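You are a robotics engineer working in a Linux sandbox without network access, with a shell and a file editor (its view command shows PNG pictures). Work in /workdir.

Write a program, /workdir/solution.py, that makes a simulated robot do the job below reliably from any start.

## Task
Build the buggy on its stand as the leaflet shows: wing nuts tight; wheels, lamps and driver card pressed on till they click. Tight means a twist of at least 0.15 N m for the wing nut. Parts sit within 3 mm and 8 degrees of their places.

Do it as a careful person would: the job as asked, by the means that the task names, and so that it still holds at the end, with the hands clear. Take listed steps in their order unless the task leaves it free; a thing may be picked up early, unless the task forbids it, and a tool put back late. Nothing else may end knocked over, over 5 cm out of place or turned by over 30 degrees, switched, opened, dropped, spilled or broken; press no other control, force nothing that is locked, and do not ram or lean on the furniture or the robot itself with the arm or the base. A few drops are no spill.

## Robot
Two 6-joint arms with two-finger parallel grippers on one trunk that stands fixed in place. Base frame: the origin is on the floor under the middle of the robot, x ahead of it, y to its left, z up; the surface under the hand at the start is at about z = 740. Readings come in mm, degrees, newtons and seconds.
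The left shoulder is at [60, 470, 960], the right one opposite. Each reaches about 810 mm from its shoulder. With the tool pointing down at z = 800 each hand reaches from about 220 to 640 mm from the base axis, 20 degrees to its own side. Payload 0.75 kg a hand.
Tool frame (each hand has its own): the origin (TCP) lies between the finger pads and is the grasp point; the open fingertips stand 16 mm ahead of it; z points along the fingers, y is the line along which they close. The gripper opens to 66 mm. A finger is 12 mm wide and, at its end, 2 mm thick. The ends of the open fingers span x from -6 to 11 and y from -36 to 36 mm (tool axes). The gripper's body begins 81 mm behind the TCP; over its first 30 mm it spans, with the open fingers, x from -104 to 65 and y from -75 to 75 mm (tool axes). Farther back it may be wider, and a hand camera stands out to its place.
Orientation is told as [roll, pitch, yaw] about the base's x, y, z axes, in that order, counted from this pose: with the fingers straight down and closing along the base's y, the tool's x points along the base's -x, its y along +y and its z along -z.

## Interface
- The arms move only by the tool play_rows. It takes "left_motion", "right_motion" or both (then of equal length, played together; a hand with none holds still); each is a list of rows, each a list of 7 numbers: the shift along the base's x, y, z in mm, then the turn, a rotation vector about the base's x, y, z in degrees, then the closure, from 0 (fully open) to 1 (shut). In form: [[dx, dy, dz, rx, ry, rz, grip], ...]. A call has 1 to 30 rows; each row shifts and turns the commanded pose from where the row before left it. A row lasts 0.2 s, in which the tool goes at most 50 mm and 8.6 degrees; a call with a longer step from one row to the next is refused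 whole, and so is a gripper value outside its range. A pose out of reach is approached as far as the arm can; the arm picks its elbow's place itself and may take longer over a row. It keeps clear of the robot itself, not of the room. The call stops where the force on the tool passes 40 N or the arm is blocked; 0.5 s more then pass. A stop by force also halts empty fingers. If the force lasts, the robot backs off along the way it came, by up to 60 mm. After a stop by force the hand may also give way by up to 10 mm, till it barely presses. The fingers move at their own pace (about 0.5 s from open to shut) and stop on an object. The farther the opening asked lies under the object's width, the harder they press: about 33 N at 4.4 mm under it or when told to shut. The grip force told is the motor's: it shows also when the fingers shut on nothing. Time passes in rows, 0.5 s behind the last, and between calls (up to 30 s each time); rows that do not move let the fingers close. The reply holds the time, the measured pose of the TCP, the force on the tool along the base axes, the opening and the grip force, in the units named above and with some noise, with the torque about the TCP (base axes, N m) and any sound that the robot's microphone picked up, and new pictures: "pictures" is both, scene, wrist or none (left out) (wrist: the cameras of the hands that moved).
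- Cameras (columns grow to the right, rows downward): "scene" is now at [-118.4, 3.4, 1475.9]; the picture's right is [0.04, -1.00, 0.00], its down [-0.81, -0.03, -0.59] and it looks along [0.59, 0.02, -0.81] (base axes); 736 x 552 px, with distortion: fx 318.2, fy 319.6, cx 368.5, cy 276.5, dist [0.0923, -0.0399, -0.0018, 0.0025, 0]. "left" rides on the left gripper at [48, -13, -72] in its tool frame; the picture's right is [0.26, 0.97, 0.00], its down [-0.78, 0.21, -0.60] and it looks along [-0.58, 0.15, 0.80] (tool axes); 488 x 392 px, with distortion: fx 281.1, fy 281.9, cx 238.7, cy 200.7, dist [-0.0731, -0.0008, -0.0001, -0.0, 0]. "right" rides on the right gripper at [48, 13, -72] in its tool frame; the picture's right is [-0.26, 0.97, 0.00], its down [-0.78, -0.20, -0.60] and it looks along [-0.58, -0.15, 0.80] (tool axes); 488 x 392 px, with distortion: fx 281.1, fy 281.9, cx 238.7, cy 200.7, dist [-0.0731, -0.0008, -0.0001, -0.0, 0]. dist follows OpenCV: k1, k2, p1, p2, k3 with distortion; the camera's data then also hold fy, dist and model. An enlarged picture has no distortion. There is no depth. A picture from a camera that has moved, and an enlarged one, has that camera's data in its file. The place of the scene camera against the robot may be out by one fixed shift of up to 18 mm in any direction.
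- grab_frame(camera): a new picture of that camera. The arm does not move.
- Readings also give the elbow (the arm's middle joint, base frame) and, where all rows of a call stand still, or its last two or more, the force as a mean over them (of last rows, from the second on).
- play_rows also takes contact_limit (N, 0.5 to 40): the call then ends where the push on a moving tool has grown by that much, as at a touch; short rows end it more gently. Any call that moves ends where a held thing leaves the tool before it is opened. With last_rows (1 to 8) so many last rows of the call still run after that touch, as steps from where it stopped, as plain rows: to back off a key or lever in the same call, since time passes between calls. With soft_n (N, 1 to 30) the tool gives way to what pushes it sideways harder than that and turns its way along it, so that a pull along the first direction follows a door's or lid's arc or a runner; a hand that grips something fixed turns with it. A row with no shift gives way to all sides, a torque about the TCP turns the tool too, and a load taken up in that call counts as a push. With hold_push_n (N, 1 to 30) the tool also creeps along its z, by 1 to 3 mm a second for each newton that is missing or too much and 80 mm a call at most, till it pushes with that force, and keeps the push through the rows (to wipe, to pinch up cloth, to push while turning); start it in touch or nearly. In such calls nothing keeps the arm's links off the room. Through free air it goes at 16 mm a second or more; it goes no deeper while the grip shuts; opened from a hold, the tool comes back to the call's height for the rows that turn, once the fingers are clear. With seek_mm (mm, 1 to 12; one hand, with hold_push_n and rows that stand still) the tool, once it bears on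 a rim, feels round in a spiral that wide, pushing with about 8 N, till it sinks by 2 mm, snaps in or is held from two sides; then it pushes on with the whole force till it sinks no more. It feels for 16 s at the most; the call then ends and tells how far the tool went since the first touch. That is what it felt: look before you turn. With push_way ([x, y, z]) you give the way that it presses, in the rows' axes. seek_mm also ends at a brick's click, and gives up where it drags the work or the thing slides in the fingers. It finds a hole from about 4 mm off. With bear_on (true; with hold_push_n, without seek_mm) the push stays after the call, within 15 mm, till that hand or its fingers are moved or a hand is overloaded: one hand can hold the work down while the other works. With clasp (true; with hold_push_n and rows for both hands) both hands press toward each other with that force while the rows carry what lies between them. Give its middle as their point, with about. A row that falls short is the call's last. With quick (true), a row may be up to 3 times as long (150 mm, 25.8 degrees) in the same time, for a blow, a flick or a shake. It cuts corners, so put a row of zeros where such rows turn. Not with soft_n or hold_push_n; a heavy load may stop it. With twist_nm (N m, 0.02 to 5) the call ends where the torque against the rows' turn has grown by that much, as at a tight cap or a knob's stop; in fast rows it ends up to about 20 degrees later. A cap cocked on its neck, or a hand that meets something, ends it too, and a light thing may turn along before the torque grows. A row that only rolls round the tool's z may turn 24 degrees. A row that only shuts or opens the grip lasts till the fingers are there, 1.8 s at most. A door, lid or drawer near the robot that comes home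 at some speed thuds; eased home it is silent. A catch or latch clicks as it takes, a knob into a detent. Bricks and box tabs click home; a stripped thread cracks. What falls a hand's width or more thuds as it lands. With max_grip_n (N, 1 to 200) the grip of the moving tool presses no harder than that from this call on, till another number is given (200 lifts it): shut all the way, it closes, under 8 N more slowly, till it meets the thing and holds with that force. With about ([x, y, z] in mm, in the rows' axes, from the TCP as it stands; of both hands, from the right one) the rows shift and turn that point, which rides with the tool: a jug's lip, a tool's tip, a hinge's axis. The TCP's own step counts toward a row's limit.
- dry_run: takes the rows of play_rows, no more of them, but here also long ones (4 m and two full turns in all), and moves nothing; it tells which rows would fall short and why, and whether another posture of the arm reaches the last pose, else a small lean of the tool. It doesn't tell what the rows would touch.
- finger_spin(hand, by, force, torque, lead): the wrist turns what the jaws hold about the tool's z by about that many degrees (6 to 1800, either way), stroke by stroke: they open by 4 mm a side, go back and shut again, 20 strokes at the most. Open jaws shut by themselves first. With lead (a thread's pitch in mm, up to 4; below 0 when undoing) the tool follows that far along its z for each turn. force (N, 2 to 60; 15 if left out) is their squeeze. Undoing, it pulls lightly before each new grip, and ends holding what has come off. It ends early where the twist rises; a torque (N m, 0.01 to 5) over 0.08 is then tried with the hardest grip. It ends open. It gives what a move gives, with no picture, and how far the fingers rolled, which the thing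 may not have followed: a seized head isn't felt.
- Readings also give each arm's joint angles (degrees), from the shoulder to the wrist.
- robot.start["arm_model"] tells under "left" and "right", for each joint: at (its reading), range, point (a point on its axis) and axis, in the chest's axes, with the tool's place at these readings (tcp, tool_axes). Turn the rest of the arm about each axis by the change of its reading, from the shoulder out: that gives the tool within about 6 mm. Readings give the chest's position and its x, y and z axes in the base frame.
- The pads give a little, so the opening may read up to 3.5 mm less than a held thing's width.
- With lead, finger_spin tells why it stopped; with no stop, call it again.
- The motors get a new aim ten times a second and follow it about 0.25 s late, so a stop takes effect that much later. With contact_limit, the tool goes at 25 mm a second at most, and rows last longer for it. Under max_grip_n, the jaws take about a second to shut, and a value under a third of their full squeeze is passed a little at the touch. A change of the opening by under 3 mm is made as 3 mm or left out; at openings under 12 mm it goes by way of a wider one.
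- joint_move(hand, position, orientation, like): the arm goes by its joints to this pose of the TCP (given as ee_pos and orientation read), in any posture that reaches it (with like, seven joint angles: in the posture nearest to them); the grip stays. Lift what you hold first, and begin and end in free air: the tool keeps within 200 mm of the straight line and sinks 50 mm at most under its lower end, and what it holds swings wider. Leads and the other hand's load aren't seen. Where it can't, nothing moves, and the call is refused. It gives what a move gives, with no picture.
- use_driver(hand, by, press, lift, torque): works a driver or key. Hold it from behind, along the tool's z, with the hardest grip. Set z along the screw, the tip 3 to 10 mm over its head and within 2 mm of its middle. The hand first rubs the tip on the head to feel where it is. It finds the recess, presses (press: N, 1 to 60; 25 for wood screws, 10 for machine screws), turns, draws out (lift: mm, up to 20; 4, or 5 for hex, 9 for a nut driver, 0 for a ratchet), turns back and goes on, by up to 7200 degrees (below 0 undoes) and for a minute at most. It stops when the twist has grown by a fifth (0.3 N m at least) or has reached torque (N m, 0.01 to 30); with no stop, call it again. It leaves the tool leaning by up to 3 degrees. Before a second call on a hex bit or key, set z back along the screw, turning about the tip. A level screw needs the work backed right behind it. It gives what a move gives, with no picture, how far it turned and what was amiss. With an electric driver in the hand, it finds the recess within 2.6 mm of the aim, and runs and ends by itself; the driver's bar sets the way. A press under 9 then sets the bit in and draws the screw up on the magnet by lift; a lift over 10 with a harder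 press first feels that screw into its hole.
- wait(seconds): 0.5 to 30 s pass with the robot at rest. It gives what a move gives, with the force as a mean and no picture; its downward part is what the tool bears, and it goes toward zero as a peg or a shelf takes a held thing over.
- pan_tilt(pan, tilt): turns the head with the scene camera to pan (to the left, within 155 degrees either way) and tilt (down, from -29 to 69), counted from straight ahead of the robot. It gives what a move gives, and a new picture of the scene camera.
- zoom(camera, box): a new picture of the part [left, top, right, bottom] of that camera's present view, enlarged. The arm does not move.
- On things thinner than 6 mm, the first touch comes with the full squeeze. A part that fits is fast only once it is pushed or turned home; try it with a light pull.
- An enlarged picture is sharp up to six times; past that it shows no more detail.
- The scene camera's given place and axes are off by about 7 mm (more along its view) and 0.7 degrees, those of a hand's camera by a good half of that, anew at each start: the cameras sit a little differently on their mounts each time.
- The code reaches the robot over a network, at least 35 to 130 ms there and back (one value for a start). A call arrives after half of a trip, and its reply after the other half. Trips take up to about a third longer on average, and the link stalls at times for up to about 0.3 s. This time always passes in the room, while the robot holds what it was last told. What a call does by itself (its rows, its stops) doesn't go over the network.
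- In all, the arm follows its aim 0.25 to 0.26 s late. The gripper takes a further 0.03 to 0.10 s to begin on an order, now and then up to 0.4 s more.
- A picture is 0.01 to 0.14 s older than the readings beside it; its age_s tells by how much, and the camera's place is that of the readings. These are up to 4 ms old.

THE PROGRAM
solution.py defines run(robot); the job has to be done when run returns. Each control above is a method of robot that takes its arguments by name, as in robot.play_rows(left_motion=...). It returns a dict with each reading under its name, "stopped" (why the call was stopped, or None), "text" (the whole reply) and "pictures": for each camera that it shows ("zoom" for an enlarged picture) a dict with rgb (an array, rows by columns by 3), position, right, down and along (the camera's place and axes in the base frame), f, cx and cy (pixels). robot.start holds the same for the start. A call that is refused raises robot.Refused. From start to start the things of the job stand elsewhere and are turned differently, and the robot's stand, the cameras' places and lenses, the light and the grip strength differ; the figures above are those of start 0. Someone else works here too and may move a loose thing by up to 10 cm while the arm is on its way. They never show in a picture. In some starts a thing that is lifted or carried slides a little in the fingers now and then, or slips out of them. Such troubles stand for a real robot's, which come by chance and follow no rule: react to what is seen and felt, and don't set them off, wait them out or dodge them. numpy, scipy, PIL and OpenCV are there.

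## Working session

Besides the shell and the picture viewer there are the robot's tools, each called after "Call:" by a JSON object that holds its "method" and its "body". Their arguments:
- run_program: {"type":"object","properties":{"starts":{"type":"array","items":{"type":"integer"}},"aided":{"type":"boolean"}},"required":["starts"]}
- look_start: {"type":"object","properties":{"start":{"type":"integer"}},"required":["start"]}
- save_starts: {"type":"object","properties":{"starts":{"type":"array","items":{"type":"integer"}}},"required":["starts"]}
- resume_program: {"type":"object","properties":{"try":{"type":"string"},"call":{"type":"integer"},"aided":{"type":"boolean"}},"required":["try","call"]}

Start 0 reads:
time: 0.0
left_ee_pos: [374.2, 185.3, 974.0]
left_orientation: [0.8, 0.9, -0.1]
left_contact_force: [-0.7, -1.6, 0.1]
left_moment: [-0.01, -0.03, -0.01]
left_grip_width: 65.9
left_grip_force: 0.1
left_joint angles: [42.2, 14.9, 0.0, 86.8, 0.1, 79.6, 42.0]
left_elbow: [160.0, 379.8, 1234.9]
right_ee_pos: [330.2, -124.0, 1048.1]
right_orientation: [-0.9, 0.8, 0.3]
right_contact_force: [0.4, 0.3, 0.3]
right_moment: [-0.04, 0.05, -0.01]
right_grip_width: 65.9
right_grip_force: 0.1
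right_joint angles: [52.0, 16.8, 0.0, 69.7, 0.1, 94.7, 51.6]
right_elbow: [148.9, -357.0, 1230.1]
chest position: [-0.0, 0.1, 960.1]
chest axes: [[1.0, 0.0004, 0.0], [-0.0004, 1.0, 0.0], [0.0, 0.0, 1.0]]
head pan, tilt: [2.3, 53.8]
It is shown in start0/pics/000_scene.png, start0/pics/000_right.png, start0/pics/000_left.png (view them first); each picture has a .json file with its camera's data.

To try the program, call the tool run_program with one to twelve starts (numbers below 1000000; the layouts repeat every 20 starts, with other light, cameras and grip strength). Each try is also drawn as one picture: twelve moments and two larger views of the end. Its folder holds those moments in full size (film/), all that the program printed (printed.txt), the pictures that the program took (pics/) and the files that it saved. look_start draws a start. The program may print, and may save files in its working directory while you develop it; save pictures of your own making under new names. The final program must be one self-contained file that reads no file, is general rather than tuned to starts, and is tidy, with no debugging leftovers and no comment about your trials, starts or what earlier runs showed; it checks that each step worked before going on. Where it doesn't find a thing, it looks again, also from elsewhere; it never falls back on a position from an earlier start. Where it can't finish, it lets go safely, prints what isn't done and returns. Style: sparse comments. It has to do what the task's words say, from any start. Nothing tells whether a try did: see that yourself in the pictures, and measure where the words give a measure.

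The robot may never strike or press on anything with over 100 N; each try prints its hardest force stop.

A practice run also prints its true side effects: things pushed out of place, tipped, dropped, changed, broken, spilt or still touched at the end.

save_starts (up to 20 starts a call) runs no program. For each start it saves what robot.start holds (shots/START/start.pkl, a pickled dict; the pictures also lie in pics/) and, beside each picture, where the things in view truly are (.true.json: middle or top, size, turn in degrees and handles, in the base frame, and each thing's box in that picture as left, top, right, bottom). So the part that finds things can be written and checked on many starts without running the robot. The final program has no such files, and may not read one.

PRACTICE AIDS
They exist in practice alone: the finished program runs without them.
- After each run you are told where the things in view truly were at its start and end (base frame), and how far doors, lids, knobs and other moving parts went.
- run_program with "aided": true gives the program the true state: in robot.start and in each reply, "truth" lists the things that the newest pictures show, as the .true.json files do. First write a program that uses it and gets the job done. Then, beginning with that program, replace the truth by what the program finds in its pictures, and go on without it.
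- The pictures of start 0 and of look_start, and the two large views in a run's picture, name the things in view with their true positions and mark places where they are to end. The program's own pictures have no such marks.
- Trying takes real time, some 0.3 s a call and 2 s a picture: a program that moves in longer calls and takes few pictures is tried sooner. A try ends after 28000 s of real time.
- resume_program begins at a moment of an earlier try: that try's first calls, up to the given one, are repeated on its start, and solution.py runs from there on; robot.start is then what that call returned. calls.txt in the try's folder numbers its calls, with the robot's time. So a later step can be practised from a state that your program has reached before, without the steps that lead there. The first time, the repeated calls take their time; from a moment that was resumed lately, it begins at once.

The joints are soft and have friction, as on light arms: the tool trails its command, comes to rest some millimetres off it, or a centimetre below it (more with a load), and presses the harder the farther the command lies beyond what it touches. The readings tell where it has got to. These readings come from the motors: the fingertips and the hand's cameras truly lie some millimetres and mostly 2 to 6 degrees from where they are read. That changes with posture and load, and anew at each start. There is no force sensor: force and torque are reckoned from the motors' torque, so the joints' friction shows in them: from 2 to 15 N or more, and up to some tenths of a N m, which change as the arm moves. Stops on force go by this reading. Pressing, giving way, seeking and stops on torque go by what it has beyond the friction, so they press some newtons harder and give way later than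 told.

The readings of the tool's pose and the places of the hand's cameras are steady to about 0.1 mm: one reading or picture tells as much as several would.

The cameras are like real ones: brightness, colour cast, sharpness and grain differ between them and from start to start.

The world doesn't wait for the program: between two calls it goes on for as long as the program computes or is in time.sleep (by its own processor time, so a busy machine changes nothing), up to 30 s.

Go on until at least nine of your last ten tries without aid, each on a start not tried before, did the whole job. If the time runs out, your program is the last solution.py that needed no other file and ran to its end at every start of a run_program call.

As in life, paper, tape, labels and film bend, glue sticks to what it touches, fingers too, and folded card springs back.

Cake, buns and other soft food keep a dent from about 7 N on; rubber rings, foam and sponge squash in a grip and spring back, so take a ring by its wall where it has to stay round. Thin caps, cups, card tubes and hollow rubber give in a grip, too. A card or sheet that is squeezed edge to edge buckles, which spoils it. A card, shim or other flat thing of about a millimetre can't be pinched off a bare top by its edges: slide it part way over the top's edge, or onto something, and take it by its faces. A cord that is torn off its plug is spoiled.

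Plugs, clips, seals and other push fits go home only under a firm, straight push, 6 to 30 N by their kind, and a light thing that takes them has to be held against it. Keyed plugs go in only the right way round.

```bash
cd /workdir; ls -laR . | head -50; nproc; free -g; python3 -c "import cv2, numpy, scipy; print(cv2.__version__, numpy.__version__, scipy.__version__)"; cat start0/pics/*.json
```

```text
.:
total 16
drwxr-xr-x  4 agent agent 4096 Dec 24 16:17 .
drwxr-xr-x 22 root  root  4096 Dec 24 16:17 ..
drwxr-xr-x  2 agent agent 4096 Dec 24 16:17 pics
drwxr-xr-x  3 agent agent 4096 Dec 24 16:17 start0

./pics:
total 8
drwxr-xr-x 2 agent agent 4096 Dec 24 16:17 .
drwxr-xr-x 4 agent agent 4096 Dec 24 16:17 ..

./start0:
total 12
drwxr-xr-x 3 agent agent 4096 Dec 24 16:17 .
drwxr-xr-x 4 agent agent 4096 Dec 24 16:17 ..
drwxr-xr-x 2 agent agent 4096 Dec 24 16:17 pics

./start0/pics:
total 1148
drwxr-xr-x 2 agent agent   4096 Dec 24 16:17 .
drwxr-xr-x 3 agent agent   4096 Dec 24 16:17 ..
-rw-r--r-- 1 agent agent    273 Jan  1  1970 000_left.json
-rw-r--r-- 1 agent agent 304119 Jan  1  1970 000_left.png
-rw-r--r-- 1 agent agent    277 Jan  1  1970 000_right.json
-rw-r--r-- 1 agent agent 294898 Jan  1  1970 000_right.png
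-rw-r--r-- 1 agent agent    272 Jan  1  1970 000_scene.json
-rw-r--r-- 1 agent agent 549148 Jan  1  1970 000_scene.png
2
               total        used        free      shared  buff/cache   available
Mem:               3           0           3           0           0           3
Swap:              0           0           0
4.12.0 2.3.5 1.16.1
{"position": [327.0, 171.6, 1047.3], "right": [-0.2538, 0.9671, 0.017], "down": [0.7848, 0.1956, 0.5881], "along": [0.5654, 0.1627, -0.8086], "f": 281.1, "cx": 238.7, "cy": 200.7, "fy": 281.9, "dist": [-0.0731, -0.0008, -0.0001, -0.0, 0], "model": "radial", "age_s": 0.028}{"position": [282.7, -109.5, 1121.2], "right": [0.2507, 0.9678, -0.0192], "down": [0.7847, -0.1916, 0.5896], "along": [0.5671, -0.1629, -0.8074], "f": 281.1, "cx": 238.7, "cy": 200.7, "fy": 281.9, "dist": [-0.0731, -0.0008, -0.0001, -0.0, 0], "model": "radial", "age_s": 0.051}{"position": [-118.4, 3.4, 1475.9], "right": [0.0399, -0.9992, 0.0], "down": [-0.8068, -0.0322, -0.59], "along": [0.5895, 0.0235, -0.8074], "f": 318.2, "cx": 368.5, "cy": 276.5, "fy": 319.6, "dist": [0.0923, -0.0399, -0.0018, 0.0025, 0], "model": "radial", "age_s": 0.033}
```

View /workdir/start0/pics/000_scene.png

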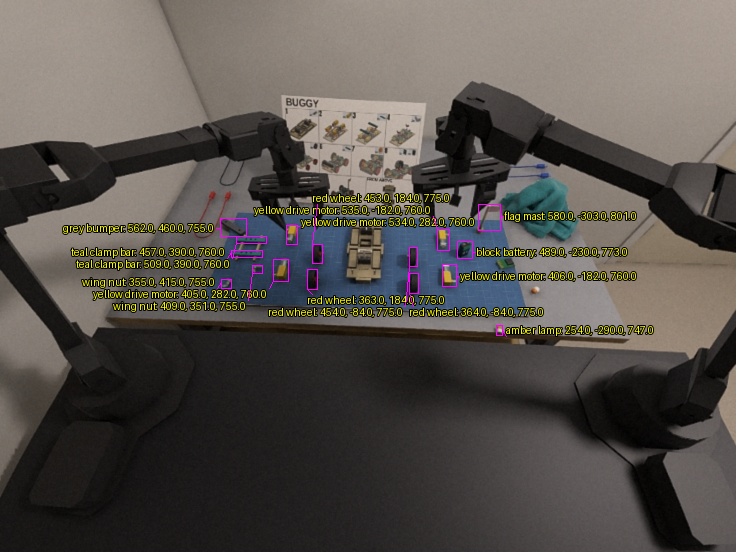

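View /workdir/start0/pics/000_right.png

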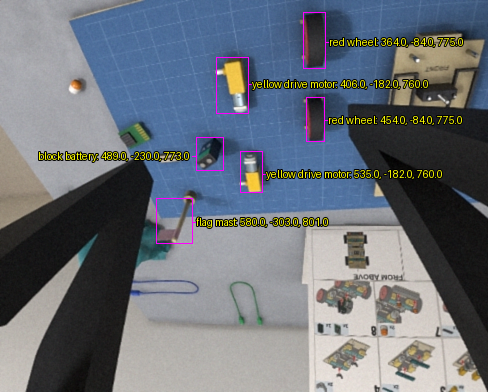

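View /workdir/start0/pics/000_left.png

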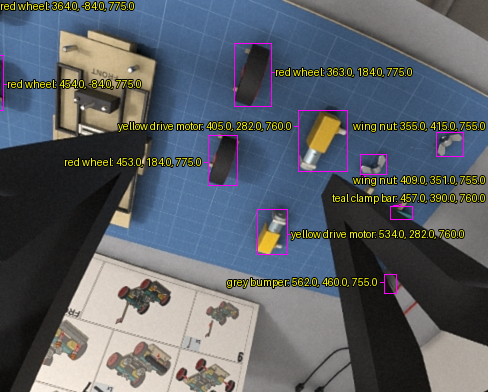

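Call:
{"method": "save_starts", "body": {"starts": [0,1,2,3,4,5,6,7,8,9,10,11,12,13,14,15,16,17,18,19]}}

```text
shots/0: start.pkl, pics/000_scene.true.json, pics/000_right.true.json, pics/000_left.true.json
shots/1: start.pkl, pics/000_scene.true.json, pics/000_right.true.json, pics/000_left.true.json
shots/2: start.pkl, pics/000_scene.true.json, pics/000_right.true.json, pics/000_left.true.json
shots/3: start.pkl, pics/000_scene.true.json, pics/000_right.true.json, pics/000_left.true.json
shots/4: start.pkl, pics/000_scene.true.json, pics/000_right.true.json, pics/000_left.true.json
shots/5: start.pkl, pics/000_scene.true.json, pics/000_right.true.json, pics/000_left.true.json
shots/6: start.pkl, pics/000_scene.true.json, pics/000_right.true.json, pics/000_left.true.json
shots/7: start.pkl, pics/000_scene.true.json, pics/000_right.true.json, pics/000_left.true.json
shots/8: start.pkl, pics/000_scene.true.json, pics/000_right.true.json, pics/000_left.true.json
shots/9: start.pkl, pics/000_scene.true.json, pics/000_right.true.json, pics/000_left.true.json
shots/10: start.pkl, pics/000_scene.true.json, pics/000_right.true.json, pics/000_left.true.json
shots/11: start.pkl, pics/000_scene.true.json, pics/000_right.true.json, pics/000_left.true.json
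shots/12: start.pkl, pics/000_scene.true.json, pics/000_right.true.json, pics/000_left.true.json
shots/13: start.pkl, pics/000_scene.true.json, pics/000_right.true.json, pics/000_left.true.json
shots/14: start.pkl, pics/000_scene.true.json, pics/000_right.true.json, pics/000_left.true.json
shots/15: start.pkl, pics/000_scene.true.json, pics/000_right.true.json, pics/000_left.true.json
shots/16: start.pkl, pics/000_scene.true.json, pics/000_right.true.json, pics/000_left.true.json
shots/17: start.pkl, pics/000_scene.true.json, pics/000_right.true.json, pics/000_left.true.json
shots/18: start.pkl, pics/000_scene.true.json, pics/000_right.true.json, pics/000_left.true.json
shots/19: start.pkl, pics/000_scene.true.json, pics/000_right.true.json, pics/000_left.true.json
```

Call:
{"method": "look_start", "body": {"start": 1}}

```text
time: 0.0
left_ee_pos: [314.3, 162.9, 1050.9]
left_orientation: [1.0, 0.7, -0.2]
left_contact_force: [1.1, -0.3, -0.4]
left_moment: [0.0, 0.0, 0.02]
left_grip_width: 66.0
left_grip_force: 0.0
left_joint angles: [50.4, 8.5, 0.0, 81.0, 0.0, 91.7, 50.1]
left_elbow: [126.0, 390.9, 1247.9]
right_ee_pos: [321.9, -145.1, 1030.5]
right_orientation: [-0.7, 0.8, 0.2]
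right_contact_force: [1.0, 0.5, 0.6]
right_moment: [-0.02, 0.04, 0.01]
right_grip_width: 66.0
right_grip_force: 0.1
right_joint angles: [51.0, 12.1, 0.0, 80.0, 0.2, 89.0, 50.7]
right_elbow: [136.2, -376.1, 1241.0]
chest position: [0.0, 0.0, 959.9]
chest axes: [[1.0, 0.0, 0.0], [0.0, 1.0, 0.0], [0.0, 0.0, 1.0]]
head pan, tilt: [-10.1, 44.4]
pictures: runs/002_start1/pics/000_scene.png, runs/002_start1/pics/000_right.png, runs/002_start1/pics/000_left.png
```

```bash
cd /workdir; ls -R shots/0; cat shots/0/pics/000_scene.true.json | python3 -m json.tool --compact | head -c 9000; echo; python3 -c "
import pickle
d=pickle.load(open('shots/0/start.pkl','rb'))
for k,v in d.items():
    if k!='pictures': print(k,v)
print({k:list(v.keys()) for k,v in d['pictures'].items()})
"
```

```text
shots/0:
pics
start.pkl

shots/0/pics:
000_left.json
000_left.png
000_left.true.json
000_right.json
000_right.png
000_right.true.json
000_scene.json
000_scene.png
000_scene.true.json
{"time_s":0.0,"things":[{"name":"yellow drive motor","centre":[405.0,282.0,760.0],"size":[63.0,22.0,32.0],"yaw":0.0,"tilt":90,"foot_top_z":[749.0,771.0],"box":[273,259,288,281]},{"name":"yellow drive motor","centre":[534.0,282.0,760.0],"size":[63.0,22.0,32.0],"yaw":-180.0,"tilt":90,"foot_top_z":[749.0,771.0],"box":[286,225,297,244]},{"name":"yellow drive motor","centre":[406.0,-182.0,760.0],"size":[63.0,22.0,32.0],"yaw":0.0,"tilt":90,"foot_top_z":[749.0,771.0],"box":[442,264,456,286]},{"name":"yellow drive motor","centre":[535.0,-182.0,760.0],"size":[63.0,22.0,32.0],"yaw":-180.0,"tilt":90,"foot_top_z":[749.0,771.0],"box":[437,229,449,250]},{"name":"teal clamp bar","centre":[457.0,390.0,760.0],"size":[84.0,16.0,6.0],"yaw":-90.0,"tilt":0,"foot_top_z":[757.0,763.0],"box":[231,250,262,257]},{"name":"teal clamp bar","centre":[509.0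,390.0,760.0],"size":[84.0,16.0,6.0],"yaw":-90.0,"tilt":0,"foot_top_z":[757.0,763.0],"box":[236,236,266,243]},{"name":"grey bumper","centre":[562.0,460.0,755.0],"size":[92.0,18.0,12.0],"yaw":-123.0,"tilt":0,"foot_top_z":[749.0,761.0],"box":[220,218,246,236]},{"name":"block battery","centre":[489.0,-230.0,773.0],"size":[26.0,18.0,48.0],"yaw":120.0,"tilt":0,"foot_top_z":[749.0,797.0],"box":[457,241,472,258]},{"name":"flag mast","centre":[580.0,-303.0,801.0],"size":[34.0,8.0,105.0],"yaw":-90.0,"tilt":0,"foot_top_z":[749.0,854.0],"box":[478,204,500,230]},{"name":"red wheel","centre":[363.0,184.0,775.0],"size":[52.0,52.0,18.0],"yaw":0.0,"tilt":90,"foot_top_z":[747.0,802.0],"box":[307,269,317,289]},{"name":"red wheel","centre":[453.0,184.0,775.0],"size":[52.0,52.0,18.0],"yaw":-180.0,"tilt":90,"foot_top_z":[747.0,802.0],"box":[312,244,322,263]},{"name":"red wheel","centre":[364.0,-84.0,775.0],"size":[52.0,52.0,18.0],"yaw":0.0,"tilt":90,"foot_top_z":[747.0,802.0],"box":[409,273,418,293]},{"name":"red wheel","centre":[454.0,-84.0,775.0],"size":[52.0,52.0,18.0],"yaw":-180.0,"tilt":90,"foot_top_z":[747.0,802.0],"box":[409,247,417,266]},{"name":"wing nut","centre":[355.0,415.0,755.0],"size":[28.0,11.0,16.0],"yaw":162.0,"tilt":90,"foot_top_z":[749.0,760.0],"box":[221,279,231,288]},{"name":"amber lamp","centre":[254.0,-290.0,747.0],"size":[14.0,14.0,18.0],"yaw":82.0,"tilt":88,"foot_top_z":[737.0,757.0],"box":[496,325,502,335]},{"name":"wing nut","centre":[409.0,351.0,755.0],"size":[28.0,11.0,16.0],"yaw":-34.0,"tilt":90,"foot_top_z":[749.0,760.0],"box":[252,265,262,273]}]}

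stopped None
text time: 0.0
left_ee_pos: [374.2, 185.3, 974.0]
left_orientation: [0.8, 0.9, -0.1]
left_contact_force: [-0.7, -1.6, 0.1]
left_moment: [-0.01, -0.03, -0.01]
left_grip_width: 65.9
left_grip_force: 0.1
left_joint angles: [42.2, 14.9, 0.0, 86.8, 0.1, 79.6, 42.0]
left_elbow: [160.0, 379.8, 1234.9]
right_ee_pos: [330.2, -124.0, 1048.1]
right_orientation: [-0.9, 0.8, 0.3]
right_contact_force: [0.4, 0.3, 0.3]
right_moment: [-0.04, 0.05, -0.01]
right_grip_width: 65.9
right_grip_force: 0.1
right_joint angles: [52.0, 16.8, 0.0, 69.7, 0.1, 94.7, 51.6]
right_elbow: [148.9, -357.0, 1230.1]
chest position: [-0.0, 0.1, 960.1]
chest axes: [[1.0, 0.0004, 0.0], [-0.0004, 1.0, 0.0], [0.0, 0.0, 1.0]]
head pan, tilt: [2.3, 53.8]
time 0.0
left_ee_pos [374.2, 185.3, 974.0]
left_orientation [0.8, 0.9, -0.1]
left_contact_force [-0.7, -1.6, 0.1]
left_moment [-0.01, -0.03, -0.01]
left_grip_width 65.9
left_grip_force 0.1
left_joint angles [42.2, 14.9, 0.0, 86.8, 0.1, 79.6, 42.0]
left_elbow [160.0, 379.8, 1234.9]
right_ee_pos [330.2, -124.0, 1048.1]
right_orientation [-0.9, 0.8, 0.3]
right_contact_force [0.4, 0.3, 0.3]
right_moment [-0.04, 0.05, -0.01]
right_grip_width 65.9
right_grip_force 0.1
right_joint angles [52.0, 16.8, 0.0, 69.7, 0.1, 94.7, 51.6]
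right_elbow [148.9, -357.0, 1230.1]
chest position [-0.0, 0.1, 960.1]
chest axes [[1.0, 0.0004, 0.0], [-0.0004, 1.0, 0.0], [0.0, 0.0, 1.0]]
head pan, tilt [2.3, 53.8]
arm_model {'left': {'at': [42.16, 14.89, 0.0, 86.8, 0.08, 79.55, 41.98], 'range': [[-175.0, 175.0], [-104.0, 70.0], [0.0, 0.0], [2.0, 178.0], [-175.0, 175.0], [-105.0, 126.0], [-175.0, 175.0]], 'point': [[60.0, 470.0, -48.0], [60.0, 470.0, 0.0], [60.0, 470.0, 0.0], [159.8, 379.6, 274.6], [305.0, 248.2, 234.1], [377.6, 182.4, 213.8], [375.8, 183.9, 109.1]], 'axis': [[0.0, 0.0, -1.0], [0.6712, 0.7413, 0.0], [0.0, 0.0, 0.0], [0.6712, 0.7413, 0.0], [-0.7259, 0.6573, 0.2027], [0.671, 0.7414, -0.0013], [0.017, -0.0137, 0.9998]], 'slides': [False, False, False, False, False, False, False], 'tcp': [374.3, 185.2, 14.1], 'tool_axes': [[-0.9999, 0.0019, 0.0162], [0.0022, 0.9999, 0.0136], [-0.0162, 0.0137, -0.9998]]}, 'right': {'at': [51.96, 16.83, 0.0, 69.73, 0.14, 94.71, 51.6], 'range': [[-175.0, 175.0], [-104.0, 70.0], [0.0, 0.0], [2.0, 178.0], [-175.0, 175.0], [-105.0, 126.0], [-175.0, 175.0]], 'point': [[60.0, -470.0, -48.0], [60.0, -470.0, 0.0], [60.0, -470.0, 0.0], [148.6, -356.7, 269.9], [271.7, -199.5, 281.9], [333.2, -120.9, 287.9], [331.5, -122.5, 183.2]], 'axis': [[0.0, 0.0, 1.0], [-0.7876, 0.6162, 0.0], [0.0, 0.0, 0.0], [-0.7876, 0.6162, 0.0], [0.6151, 0.7862, 0.06], [-0.7877, 0.6161, 0.0024], [-0.0155, -0.0159, -0.9998]], 'slides': [False, False, False, False, False, False, False], 'tcp': [330.1, -124.0, 88.2], 'tool_axes': [[-0.9999, -0.0055, 0.0148], [-0.0057, 0.9999, -0.0158], [-0.0147, -0.0159, -0.9998]]}}
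{'scene': ['position', 'right', 'down', 'along', 'f', 'cx', 'cy', 'fy', 'dist', 'model', 'age_s', 'rgb'], 'right': ['position', 'right', 'down', 'along', 'f', 'cx', 'cy', 'fy', 'dist', 'model', 'age_s', 'rgb'], 'left': ['position', 'right', 'down', 'along', 'f', 'cx', 'cy', 'fy', 'dist', 'model', 'age_s', 'rgb']}
```

View /workdir/runs/002_start1/pics/000_scene.png

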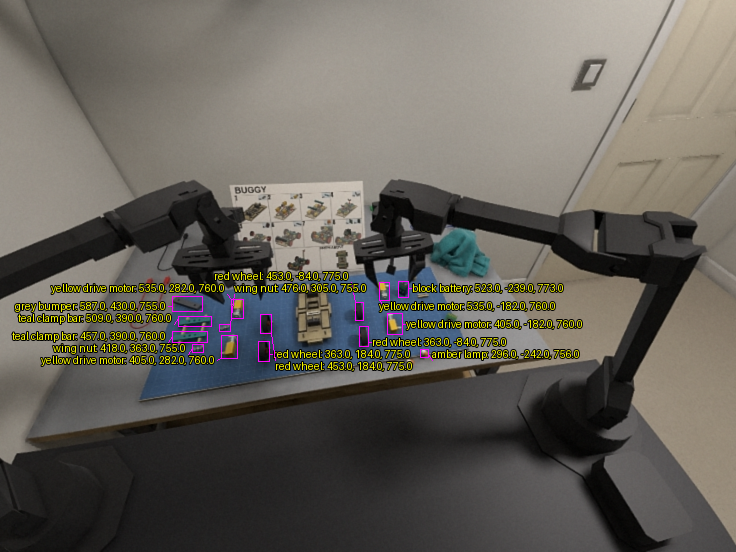

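```bash
cd /workdir; cat > solution.py <<'EOF'
import numpy as np
def run(robot):
    s=robot.start
    print(s.get('truth'))
    L=np.array(s['left_ee_pos']);R=np.array(s['right_ee_pos'])
    dl=(np.array([300,520,1050])-L)/10; dr=(np.array([300,-520,1050])-R)/10
    r=robot.play_rows(left_motion=[[*dl,0,0,0,0]]*10,right_motion=[[*dr,0,0,0,0]]*10,pictures='scene')
    print(r['text'])
    r=robot.pan_tilt(pan=3,tilt=40)
    print(r['text'])
    p=r['pictures']['scene']
    def px(P):
        d=np.array(P)-p['position']; z=d@p['along']
        return p['cx']+p['f']*(d@p['right'])/z, p['cy']+p['f']*(d@p['down'])/z
    def zoom(P,w):
        u,v=px(P)
        r=robot.zoom(camera='scene',box=[int(u-w/2),int(v-w*.375),int(u+w/2),int(v+w*.375)])
        print(r['text'], {k:v for k,v in r['pictures']['zoom'].items() if k!='rgb'}, r['pictures']['zoom']['rgb'].shape)
    zoom([720,90,860],170)
    zoom([720,190,860],90)
    zoom([720,0,860],90)
    zoom([450,50,760],360)
    zoom([450,50,770],120)
    zoom([450,330,760],120)
    zoom([450,-230,760],120)
    print(r.get('truth'))
EOF
```

```text
(no output)
```

Call:
{"method": "run_program", "body": {"starts": [0], "aided": true}}

```text
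start 0: the program ran to its end; ended at 5 s after 9 calls; force stops 0; side effects: none; picture: runs/003_start0/film.png
truly, at the start (base frame, mm): yellow drive motor middle [405.0, 282.0, 760.0], turned 0.0 degrees; yellow drive motor middle [534.0, 282.0, 760.0], turned -180.0 degrees; yellow drive motor middle [406.0, -182.0, 760.0], turned 0.0 degrees; yellow drive motor middle [535.0, -182.0, 760.0], turned -180.0 degrees; teal clamp bar middle [457.0, 390.0, 760.0], turned -90.0 degrees; teal clamp bar middle [509.0, 390.0, 760.0], turned -90.0 degrees; grey bumper middle [562.0, 460.0, 755.0], turned -123.0 degrees; block battery middle [489.0, -230.0, 773.0], turned 120.0 degrees; flag mast middle [580.0, -303.0, 801.0], turned -90.0 degrees; red wheel middle [363.0, 184.0, 775.0], turned 0.0 degrees; red wheel middle [453.0, 184.0, 775.0], turned -180.0 degrees; red wheel middle [364.0, -84.0, 775.0], turned 0.0 degrees; red wheel middle [454.0, -84.0, 775.0], turned -180.0 degrees; wing nut middle [355.0, 415.0, 755.0], turned 162.0 degrees; amber lamp middle [254.0, -290.0, 747.0], turned 82.0 degrees; wing nut middle [409.0, 351.0, 755.0], turned -34.0 degrees
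truly, at the end (base frame, mm): yellow drive motor middle [405.0, 282.0, 760.0], turned 0.0 degrees; yellow drive motor middle [534.0, 282.0, 760.0], turned -180.0 degrees; yellow drive motor middle [406.0, -182.0, 760.0], turned 0.0 degrees; yellow drive motor middle [535.0, -182.0, 760.0], turned -180.0 degrees; teal clamp bar middle [457.0, 390.0, 760.0], turned -90.0 degrees; teal clamp bar middle [509.0, 390.0, 760.0], turned -90.0 degrees; grey bumper middle [562.0, 460.0, 755.0], turned -123.0 degrees; block battery middle [489.0, -230.0, 773.0], turned 120.0 degrees; flag mast middle [580.0, -303.0, 801.0], turned -90.0 degrees; red wheel middle [363.0, 184.0, 775.0], turned 0.0 degrees; red wheel middle [453.0, 184.0, 775.0], turned -180.0 degrees; red wheel middle [364.0, -84.0, 775.0], turned 0.0 degrees; red wheel middle [454.0, -84.0, 775.0], turned -180.0 degrees; wing nut middle [355.0, 415.0, 755.0], turned 162.0 degrees; amber lamp middle [254.0, -290.0, 747.0], turned 82.0 degrees; wing nut middle [409.0, 351.0, 755.0], turned -34.0 degrees
499.5]), 'right': array([ 0.0529, -0.9986,  0.    ]), 'down': array([-0.6418, -0.034 , -0.7661]), 'along': array([ 0.7651,  0.0405, -0.6427]), 'f': 1973.0, 'cx': -205.9, 'cy': -203.3, 'age_s': 0.032} (550, 736, 3)
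[{'name': 'yellow drive motor', 'centre': [405.0, 282.0, 760.0], 'size': [63.0, 22.0, 32.0], 'yaw': 0.0, 'tilt': 90, 'foot_top_z': [749.0, 771.0]}, {'name': 'yellow drive motor', 'centre': [534.0, 282.0, 760.0], 'size': [63.0, 22.0, 32.0], 'yaw': -180.0, 'tilt': 90, 'foot_top_z': [749.0, 771.0]}, {'name': 'yellow drive motor', 'centre': [406.0, -182.0, 760.0], 'size': [63.0, 22.0, 32.0], 'yaw': 0.0, 'tilt': 90, 'foot_top_z': [749.0, 771.0]}, {'name': 'yellow drive motor', 'centre': [535.0, -182.0, 760.0], 'size': [63.0, 22.0, 32.0], 'yaw': -180.0, 'tilt': 90, 'foot_top_z': [749.0, 771.0]}, {'name': 'teal clamp bar', 'centre': [457.0, 390.0, 760.0], 'size': [84.0, 16.0, 6.0], 'yaw': -90.0, 'tilt': 0, 'foot_top_z': [757.0, 763.0]}, {'name': 'teal clamp bar', 'centre': [509.0, 390.0, 760.0], 'size': [84.0, 16.0, 6.0], 'yaw': -90.0, 'tilt': 0, 'foot_top_z': [757.0, 763.0]}, {'name': 'grey bumper', 'centre': [562.0, 460.0, 755.0], 'size': [92.0, 18.0, 12.0], 'yaw': -123.0, 'tilt': 0, 'foot_top_z': [749.0, 761.0]}, {'name': 'block battery', 'centre': [489.0, -230.0, 773.0], 'size': [26.0, 18.0, 48.0], 'yaw': 120.0, 'tilt': 0, 'foot_top_z': [749.0, 797.0]}, {'name': 'flag mast', 'centre': [580.0, -303.0, 801.0], 'size': [34.0, 8.0, 105.0], 'yaw': -90.0, 'tilt': 0, 'foot_top_z': [749.0, 854.0]}, {'name': 'red wheel', 'centre': [363.0, 184.0, 775.0], 'size': [52.0, 52.0, 18.0], 'yaw': 0.0, 'tilt': 90, 'foot_top_z': [747.0, 802.0]}, {'name': 'red wheel', 'centre': [453.0, 184.0, 775.0], 'size': [52.0, 52.0, 18.0], 'yaw': -180.0, 'tilt': 90, 'foot_top_z': [747.0, 802.0]}, {'name': 'red wheel', 'centre': [364.0, -84.0, 775.0], 'size': [52.0, 52.0, 18.0], 'yaw': 0.0, 'tilt': 90, 'foot_top_z': [747.0, 802.0]}, {'name': 'red wheel', 'centre': [454.0, -84.0, 775.0], 'size': [52.0, 52.0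, 18.0], 'yaw': -180.0, 'tilt': 90, 'foot_top_z': [747.0, 802.0]}, {'name': 'wing nut', 'centre': [355.0, 415.0, 755.0], 'size': [28.0, 11.0, 16.0], 'yaw': 162.0, 'tilt': 90, 'foot_top_z': [749.0, 760.0]}, {'name': 'amber lamp', 'centre': [254.0, -290.0, 747.0], 'size': [14.0, 14.0, 18.0], 'yaw': 82.0, 'tilt': 88, 'foot_top_z': [737.0, 757.0]}, {'name': 'wing nut', 'centre': [409.0, 351.0, 755.0], 'size': [28.0, 11.0, 16.0], 'yaw': -34.0, 'tilt': 90, 'foot_top_z': [749.0, 760.0]}]
```

```bash
cd /workdir; ls -R runs/003_start0; cat runs/003_start0/printed.txt | cut -c1-400 | head -80; cat runs/003_start0/calls.txt
```

```text
runs/003_start0:
calls.txt
film
film.png
pics
printed.txt
solution.py

runs/003_start0/film:
00_0s.png
01_0s.png
02_3s.png
03_3s.png
04_3s.png
05_3s.png
06_4s.png
07_4s.png
08_4s.png
09_4s.png
10_5s.png
11_5s.png

runs/003_start0/pics:
000_left.json
000_left.png
000_right.json
000_right.png
000_scene.json
000_scene.png
001_scene.json
001_scene.png
002_scene.json
002_scene.png
003_zoom.json
003_zoom.png
004_zoom.json
004_zoom.png
005_zoom.json
005_zoom.png
006_zoom.json
006_zoom.png
007_zoom.json
007_zoom.png
008_zoom.json
008_zoom.png
009_zoom.json
009_zoom.png
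[{'name': 'yellow drive motor', 'centre': [405.0, 282.0, 760.0], 'size': [63.0, 22.0, 32.0], 'yaw': 0.0, 'tilt': 90, 'foot_top_z': [749.0, 771.0]}, {'name': 'yellow drive motor', 'centre': [534.0, 282.0, 760.0], 'size': [63.0, 22.0, 32.0], 'yaw': -180.0, 'tilt': 90, 'foot_top_z': [749.0, 771.0]}, {'name': 'yellow drive motor', 'centre': [406.0, -182.0, 760.0], 'size': [63.0, 22.0, 32.0], 'yaw': 0.
time: 2.6
left_ee_pos: [299.4, 516.2, 1049.4]
left_orientation: [-0.4, 1.6, 0.1]
left_contact_force: [1.4, -0.5, -4.0]
left_moment: [0.06, -0.07, 0.12]
left_grip_width: 65.9
left_grip_force: 0.1
left_joint angles: [-11.0, -20.7, 0.0, 113.1, 0.1, 89.3, -11.0]
left_elbow: [11.0, 460.0, 1261.9]
right_ee_pos: [301.8, -519.1, 1056.3]
right_orientation: [0.2, 0.7, 0.2]
right_contact_force: [5.0, -0.2, 2.2]
right_moment: [-0.03, -0.03, -0.11]
right_grip_width: 65.9
right_grip_force: 0.1
right_joint angles: [-11.5, -20.7, 0.0, 111.8, 0.0, 89.7, -11.7]
right_elbow: [11.2, -460.1, 1261.9]
left joints allow a turn about the tool's z of: [160.0, -180.0]
right joints allow a turn about the tool's z of: [180.0, -160.0]
chest position: [-0.0, 0.1, 960.1]
chest axes: [[1.0, 0.0, 0.0], [0.0, 1.0, 0.0], [0.0, 0.0, 1.0]]
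head pan, tilt: [2.3, 53.8]
time: 4.0
left_ee_pos: [299.3, 516.3, 1049.9]
left_orientation: [-0.4, 1.6, -0.1]
left_contact_force: [0.2, -1.9, -4.5]
left_moment: [0.05, -0.07, 0.11]
left_grip_width: 65.9
left_grip_force: 0.0
left_joint angles: [-11.1, -20.7, 0.0, 113.0, 0.1, 89.4, -11.2]
left_elbow: [11.0, 460.0, 1261.9]
right_ee_pos: [301.7, -519.1, 1056.2]
right_orientation: [0.2, 0.8, 0.3]
right_contact_force: [5.1, -0.2, 2.0]
right_moment: [-0.08, -0.01, -0.1]
right_grip_width: 65.9
right_grip_force: 0.0
right_joint angles: [-11.5, -20.7, 0.0, 111.8, 0.1, 89.7, -11.9]
right_elbow: [11.2, -460.1, 1261.9]
chest position: [-0.0, 0.1, 960.1]
chest axes: [[1.0, 0.0, 0.0], [0.0, 1.0, 0.0], [0.0, 0.0, 1.0]]
head pan, tilt: [3.0, 40.0]
4.36 times; it has an f, cx and cy of its own {'position': array([-102.1,    5.5, 1499.5]), 'right': array([ 0.0529, -0.9986,  0.    ]), 'down': array([-0.6418, -0.034 , -0.7661]), 'along': array([ 0.7651,  0.0405, -0.6427]), 'f': 1386.2, 'cx': 422.1, 'cy': 330.6, 'age_s': 0.03} (550, 736, 3)
8.22 times; it has an f, cx and cy of its own {'position': array([-102.1,    5.5, 1499.5]), 'right': array([ 0.0529, -0.9986,  0.    ]), 'down': array([-0.6418, -0.034 , -0.7661]), 'along': array([ 0.7651,  0.0405, -0.6427]), 'f': 2614.8, 'cx': 723.4, 'cy': 389.3, 'age_s': 0.027} (550, 736, 3)
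8.20 times; it has an f, cx and cy of its own {'position': array([-102.1,    5.5, 1499.5]), 'right': array([ 0.0529, -0.9986,  0.    ]), 'down': array([-0.6418, -0.034 , -0.7661]), 'along': array([ 0.7651,  0.0405, -0.6427]), 'f': 2610.2, 'cx': 250.3, 'cy': 372.7, 'age_s': 0.043} (550, 736, 3)
2.09 times; it has an f, cx and cy of its own {'position': array([-102.1,    5.5, 1499.5]), 'right': array([ 0.0529, -0.9986,  0.    ]), 'down': array([-0.6418, -0.034 , -0.7661]), 'along': array([ 0.7651,  0.0405, -0.6427]), 'f': 665.7, 'cx': 380.2, 'cy': 127.4, 'age_s': 0.026} (550, 736, 3)
6.15 times; it has an f, cx and cy of its own {'position': array([-102.1,    5.5, 1499.5]), 'right': array([ 0.0529, -0.9986,  0.    ]), 'down': array([-0.6418, -0.034 , -0.7661]), 'along': array([ 0.7651,  0.0405, -0.6427]), 'f': 1958.1, 'cx': 402.1, 'cy': -159.2, 'age_s': 0.043} (550, 736, 3)
6.20 times; it has an f, cx and cy of its own {'position': array([-102.1,    5.5, 1499.5]), 'right': array([ 0.0529, -0.9986,  0.    ]), 'down': array([-0.6418, -0.034 , -0.7661]), 'along': array([ 0.7651,  0.0405, -0.6427]), 'f': 1973.0, 'cx': 1000.0, 'cy': -149.6, 'age_s': 0.046} (550, 736, 3)
6.20 times; it has an f, cx and cy of its own {'position': array([-102.1,    5.5, 1499.5]), 'right': array([ 0.0529, -0.9986,  0.    ]), 'down': array([-0.6418, -0.034 , -0.7661]), 'along': array([ 0.7651,  0.0405, -0.6427]), 'f': 1973.0, 'cx': -205.9, 'cy': -203.3, 'age_s': 0.032} (550, 736, 3)
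[{'name': 'yellow drive motor', 'centre': [405.0, 282.0, 760.0], 'size': [63.0, 22.0, 32.0], 'yaw': 0.0, 'tilt': 90, 'foot_top_z': [749.0, 771.0]}, {'name': 'yellow drive motor', 'centre': [534.0, 282.0, 760.0], 'size': [63.0, 22.0, 32.0], 'yaw': -180.0, 'tilt': 90, 'foot_top_z': [749.0, 771.0]}, {'name': 'yellow drive motor', 'centre': [406.0, -182.0, 760.0], 'size': [63.0, 22.0, 32.0], 'yaw': 0.
1 2.6 s play_rows
2 4.0 s pan_tilt
3 4.1 s zoom
4 4.3 s zoom
5 4.4 s zoom
6 4.6 s zoom
7 4.7 s zoom
8 4.9 s zoom
9 5.1 s zoom
```

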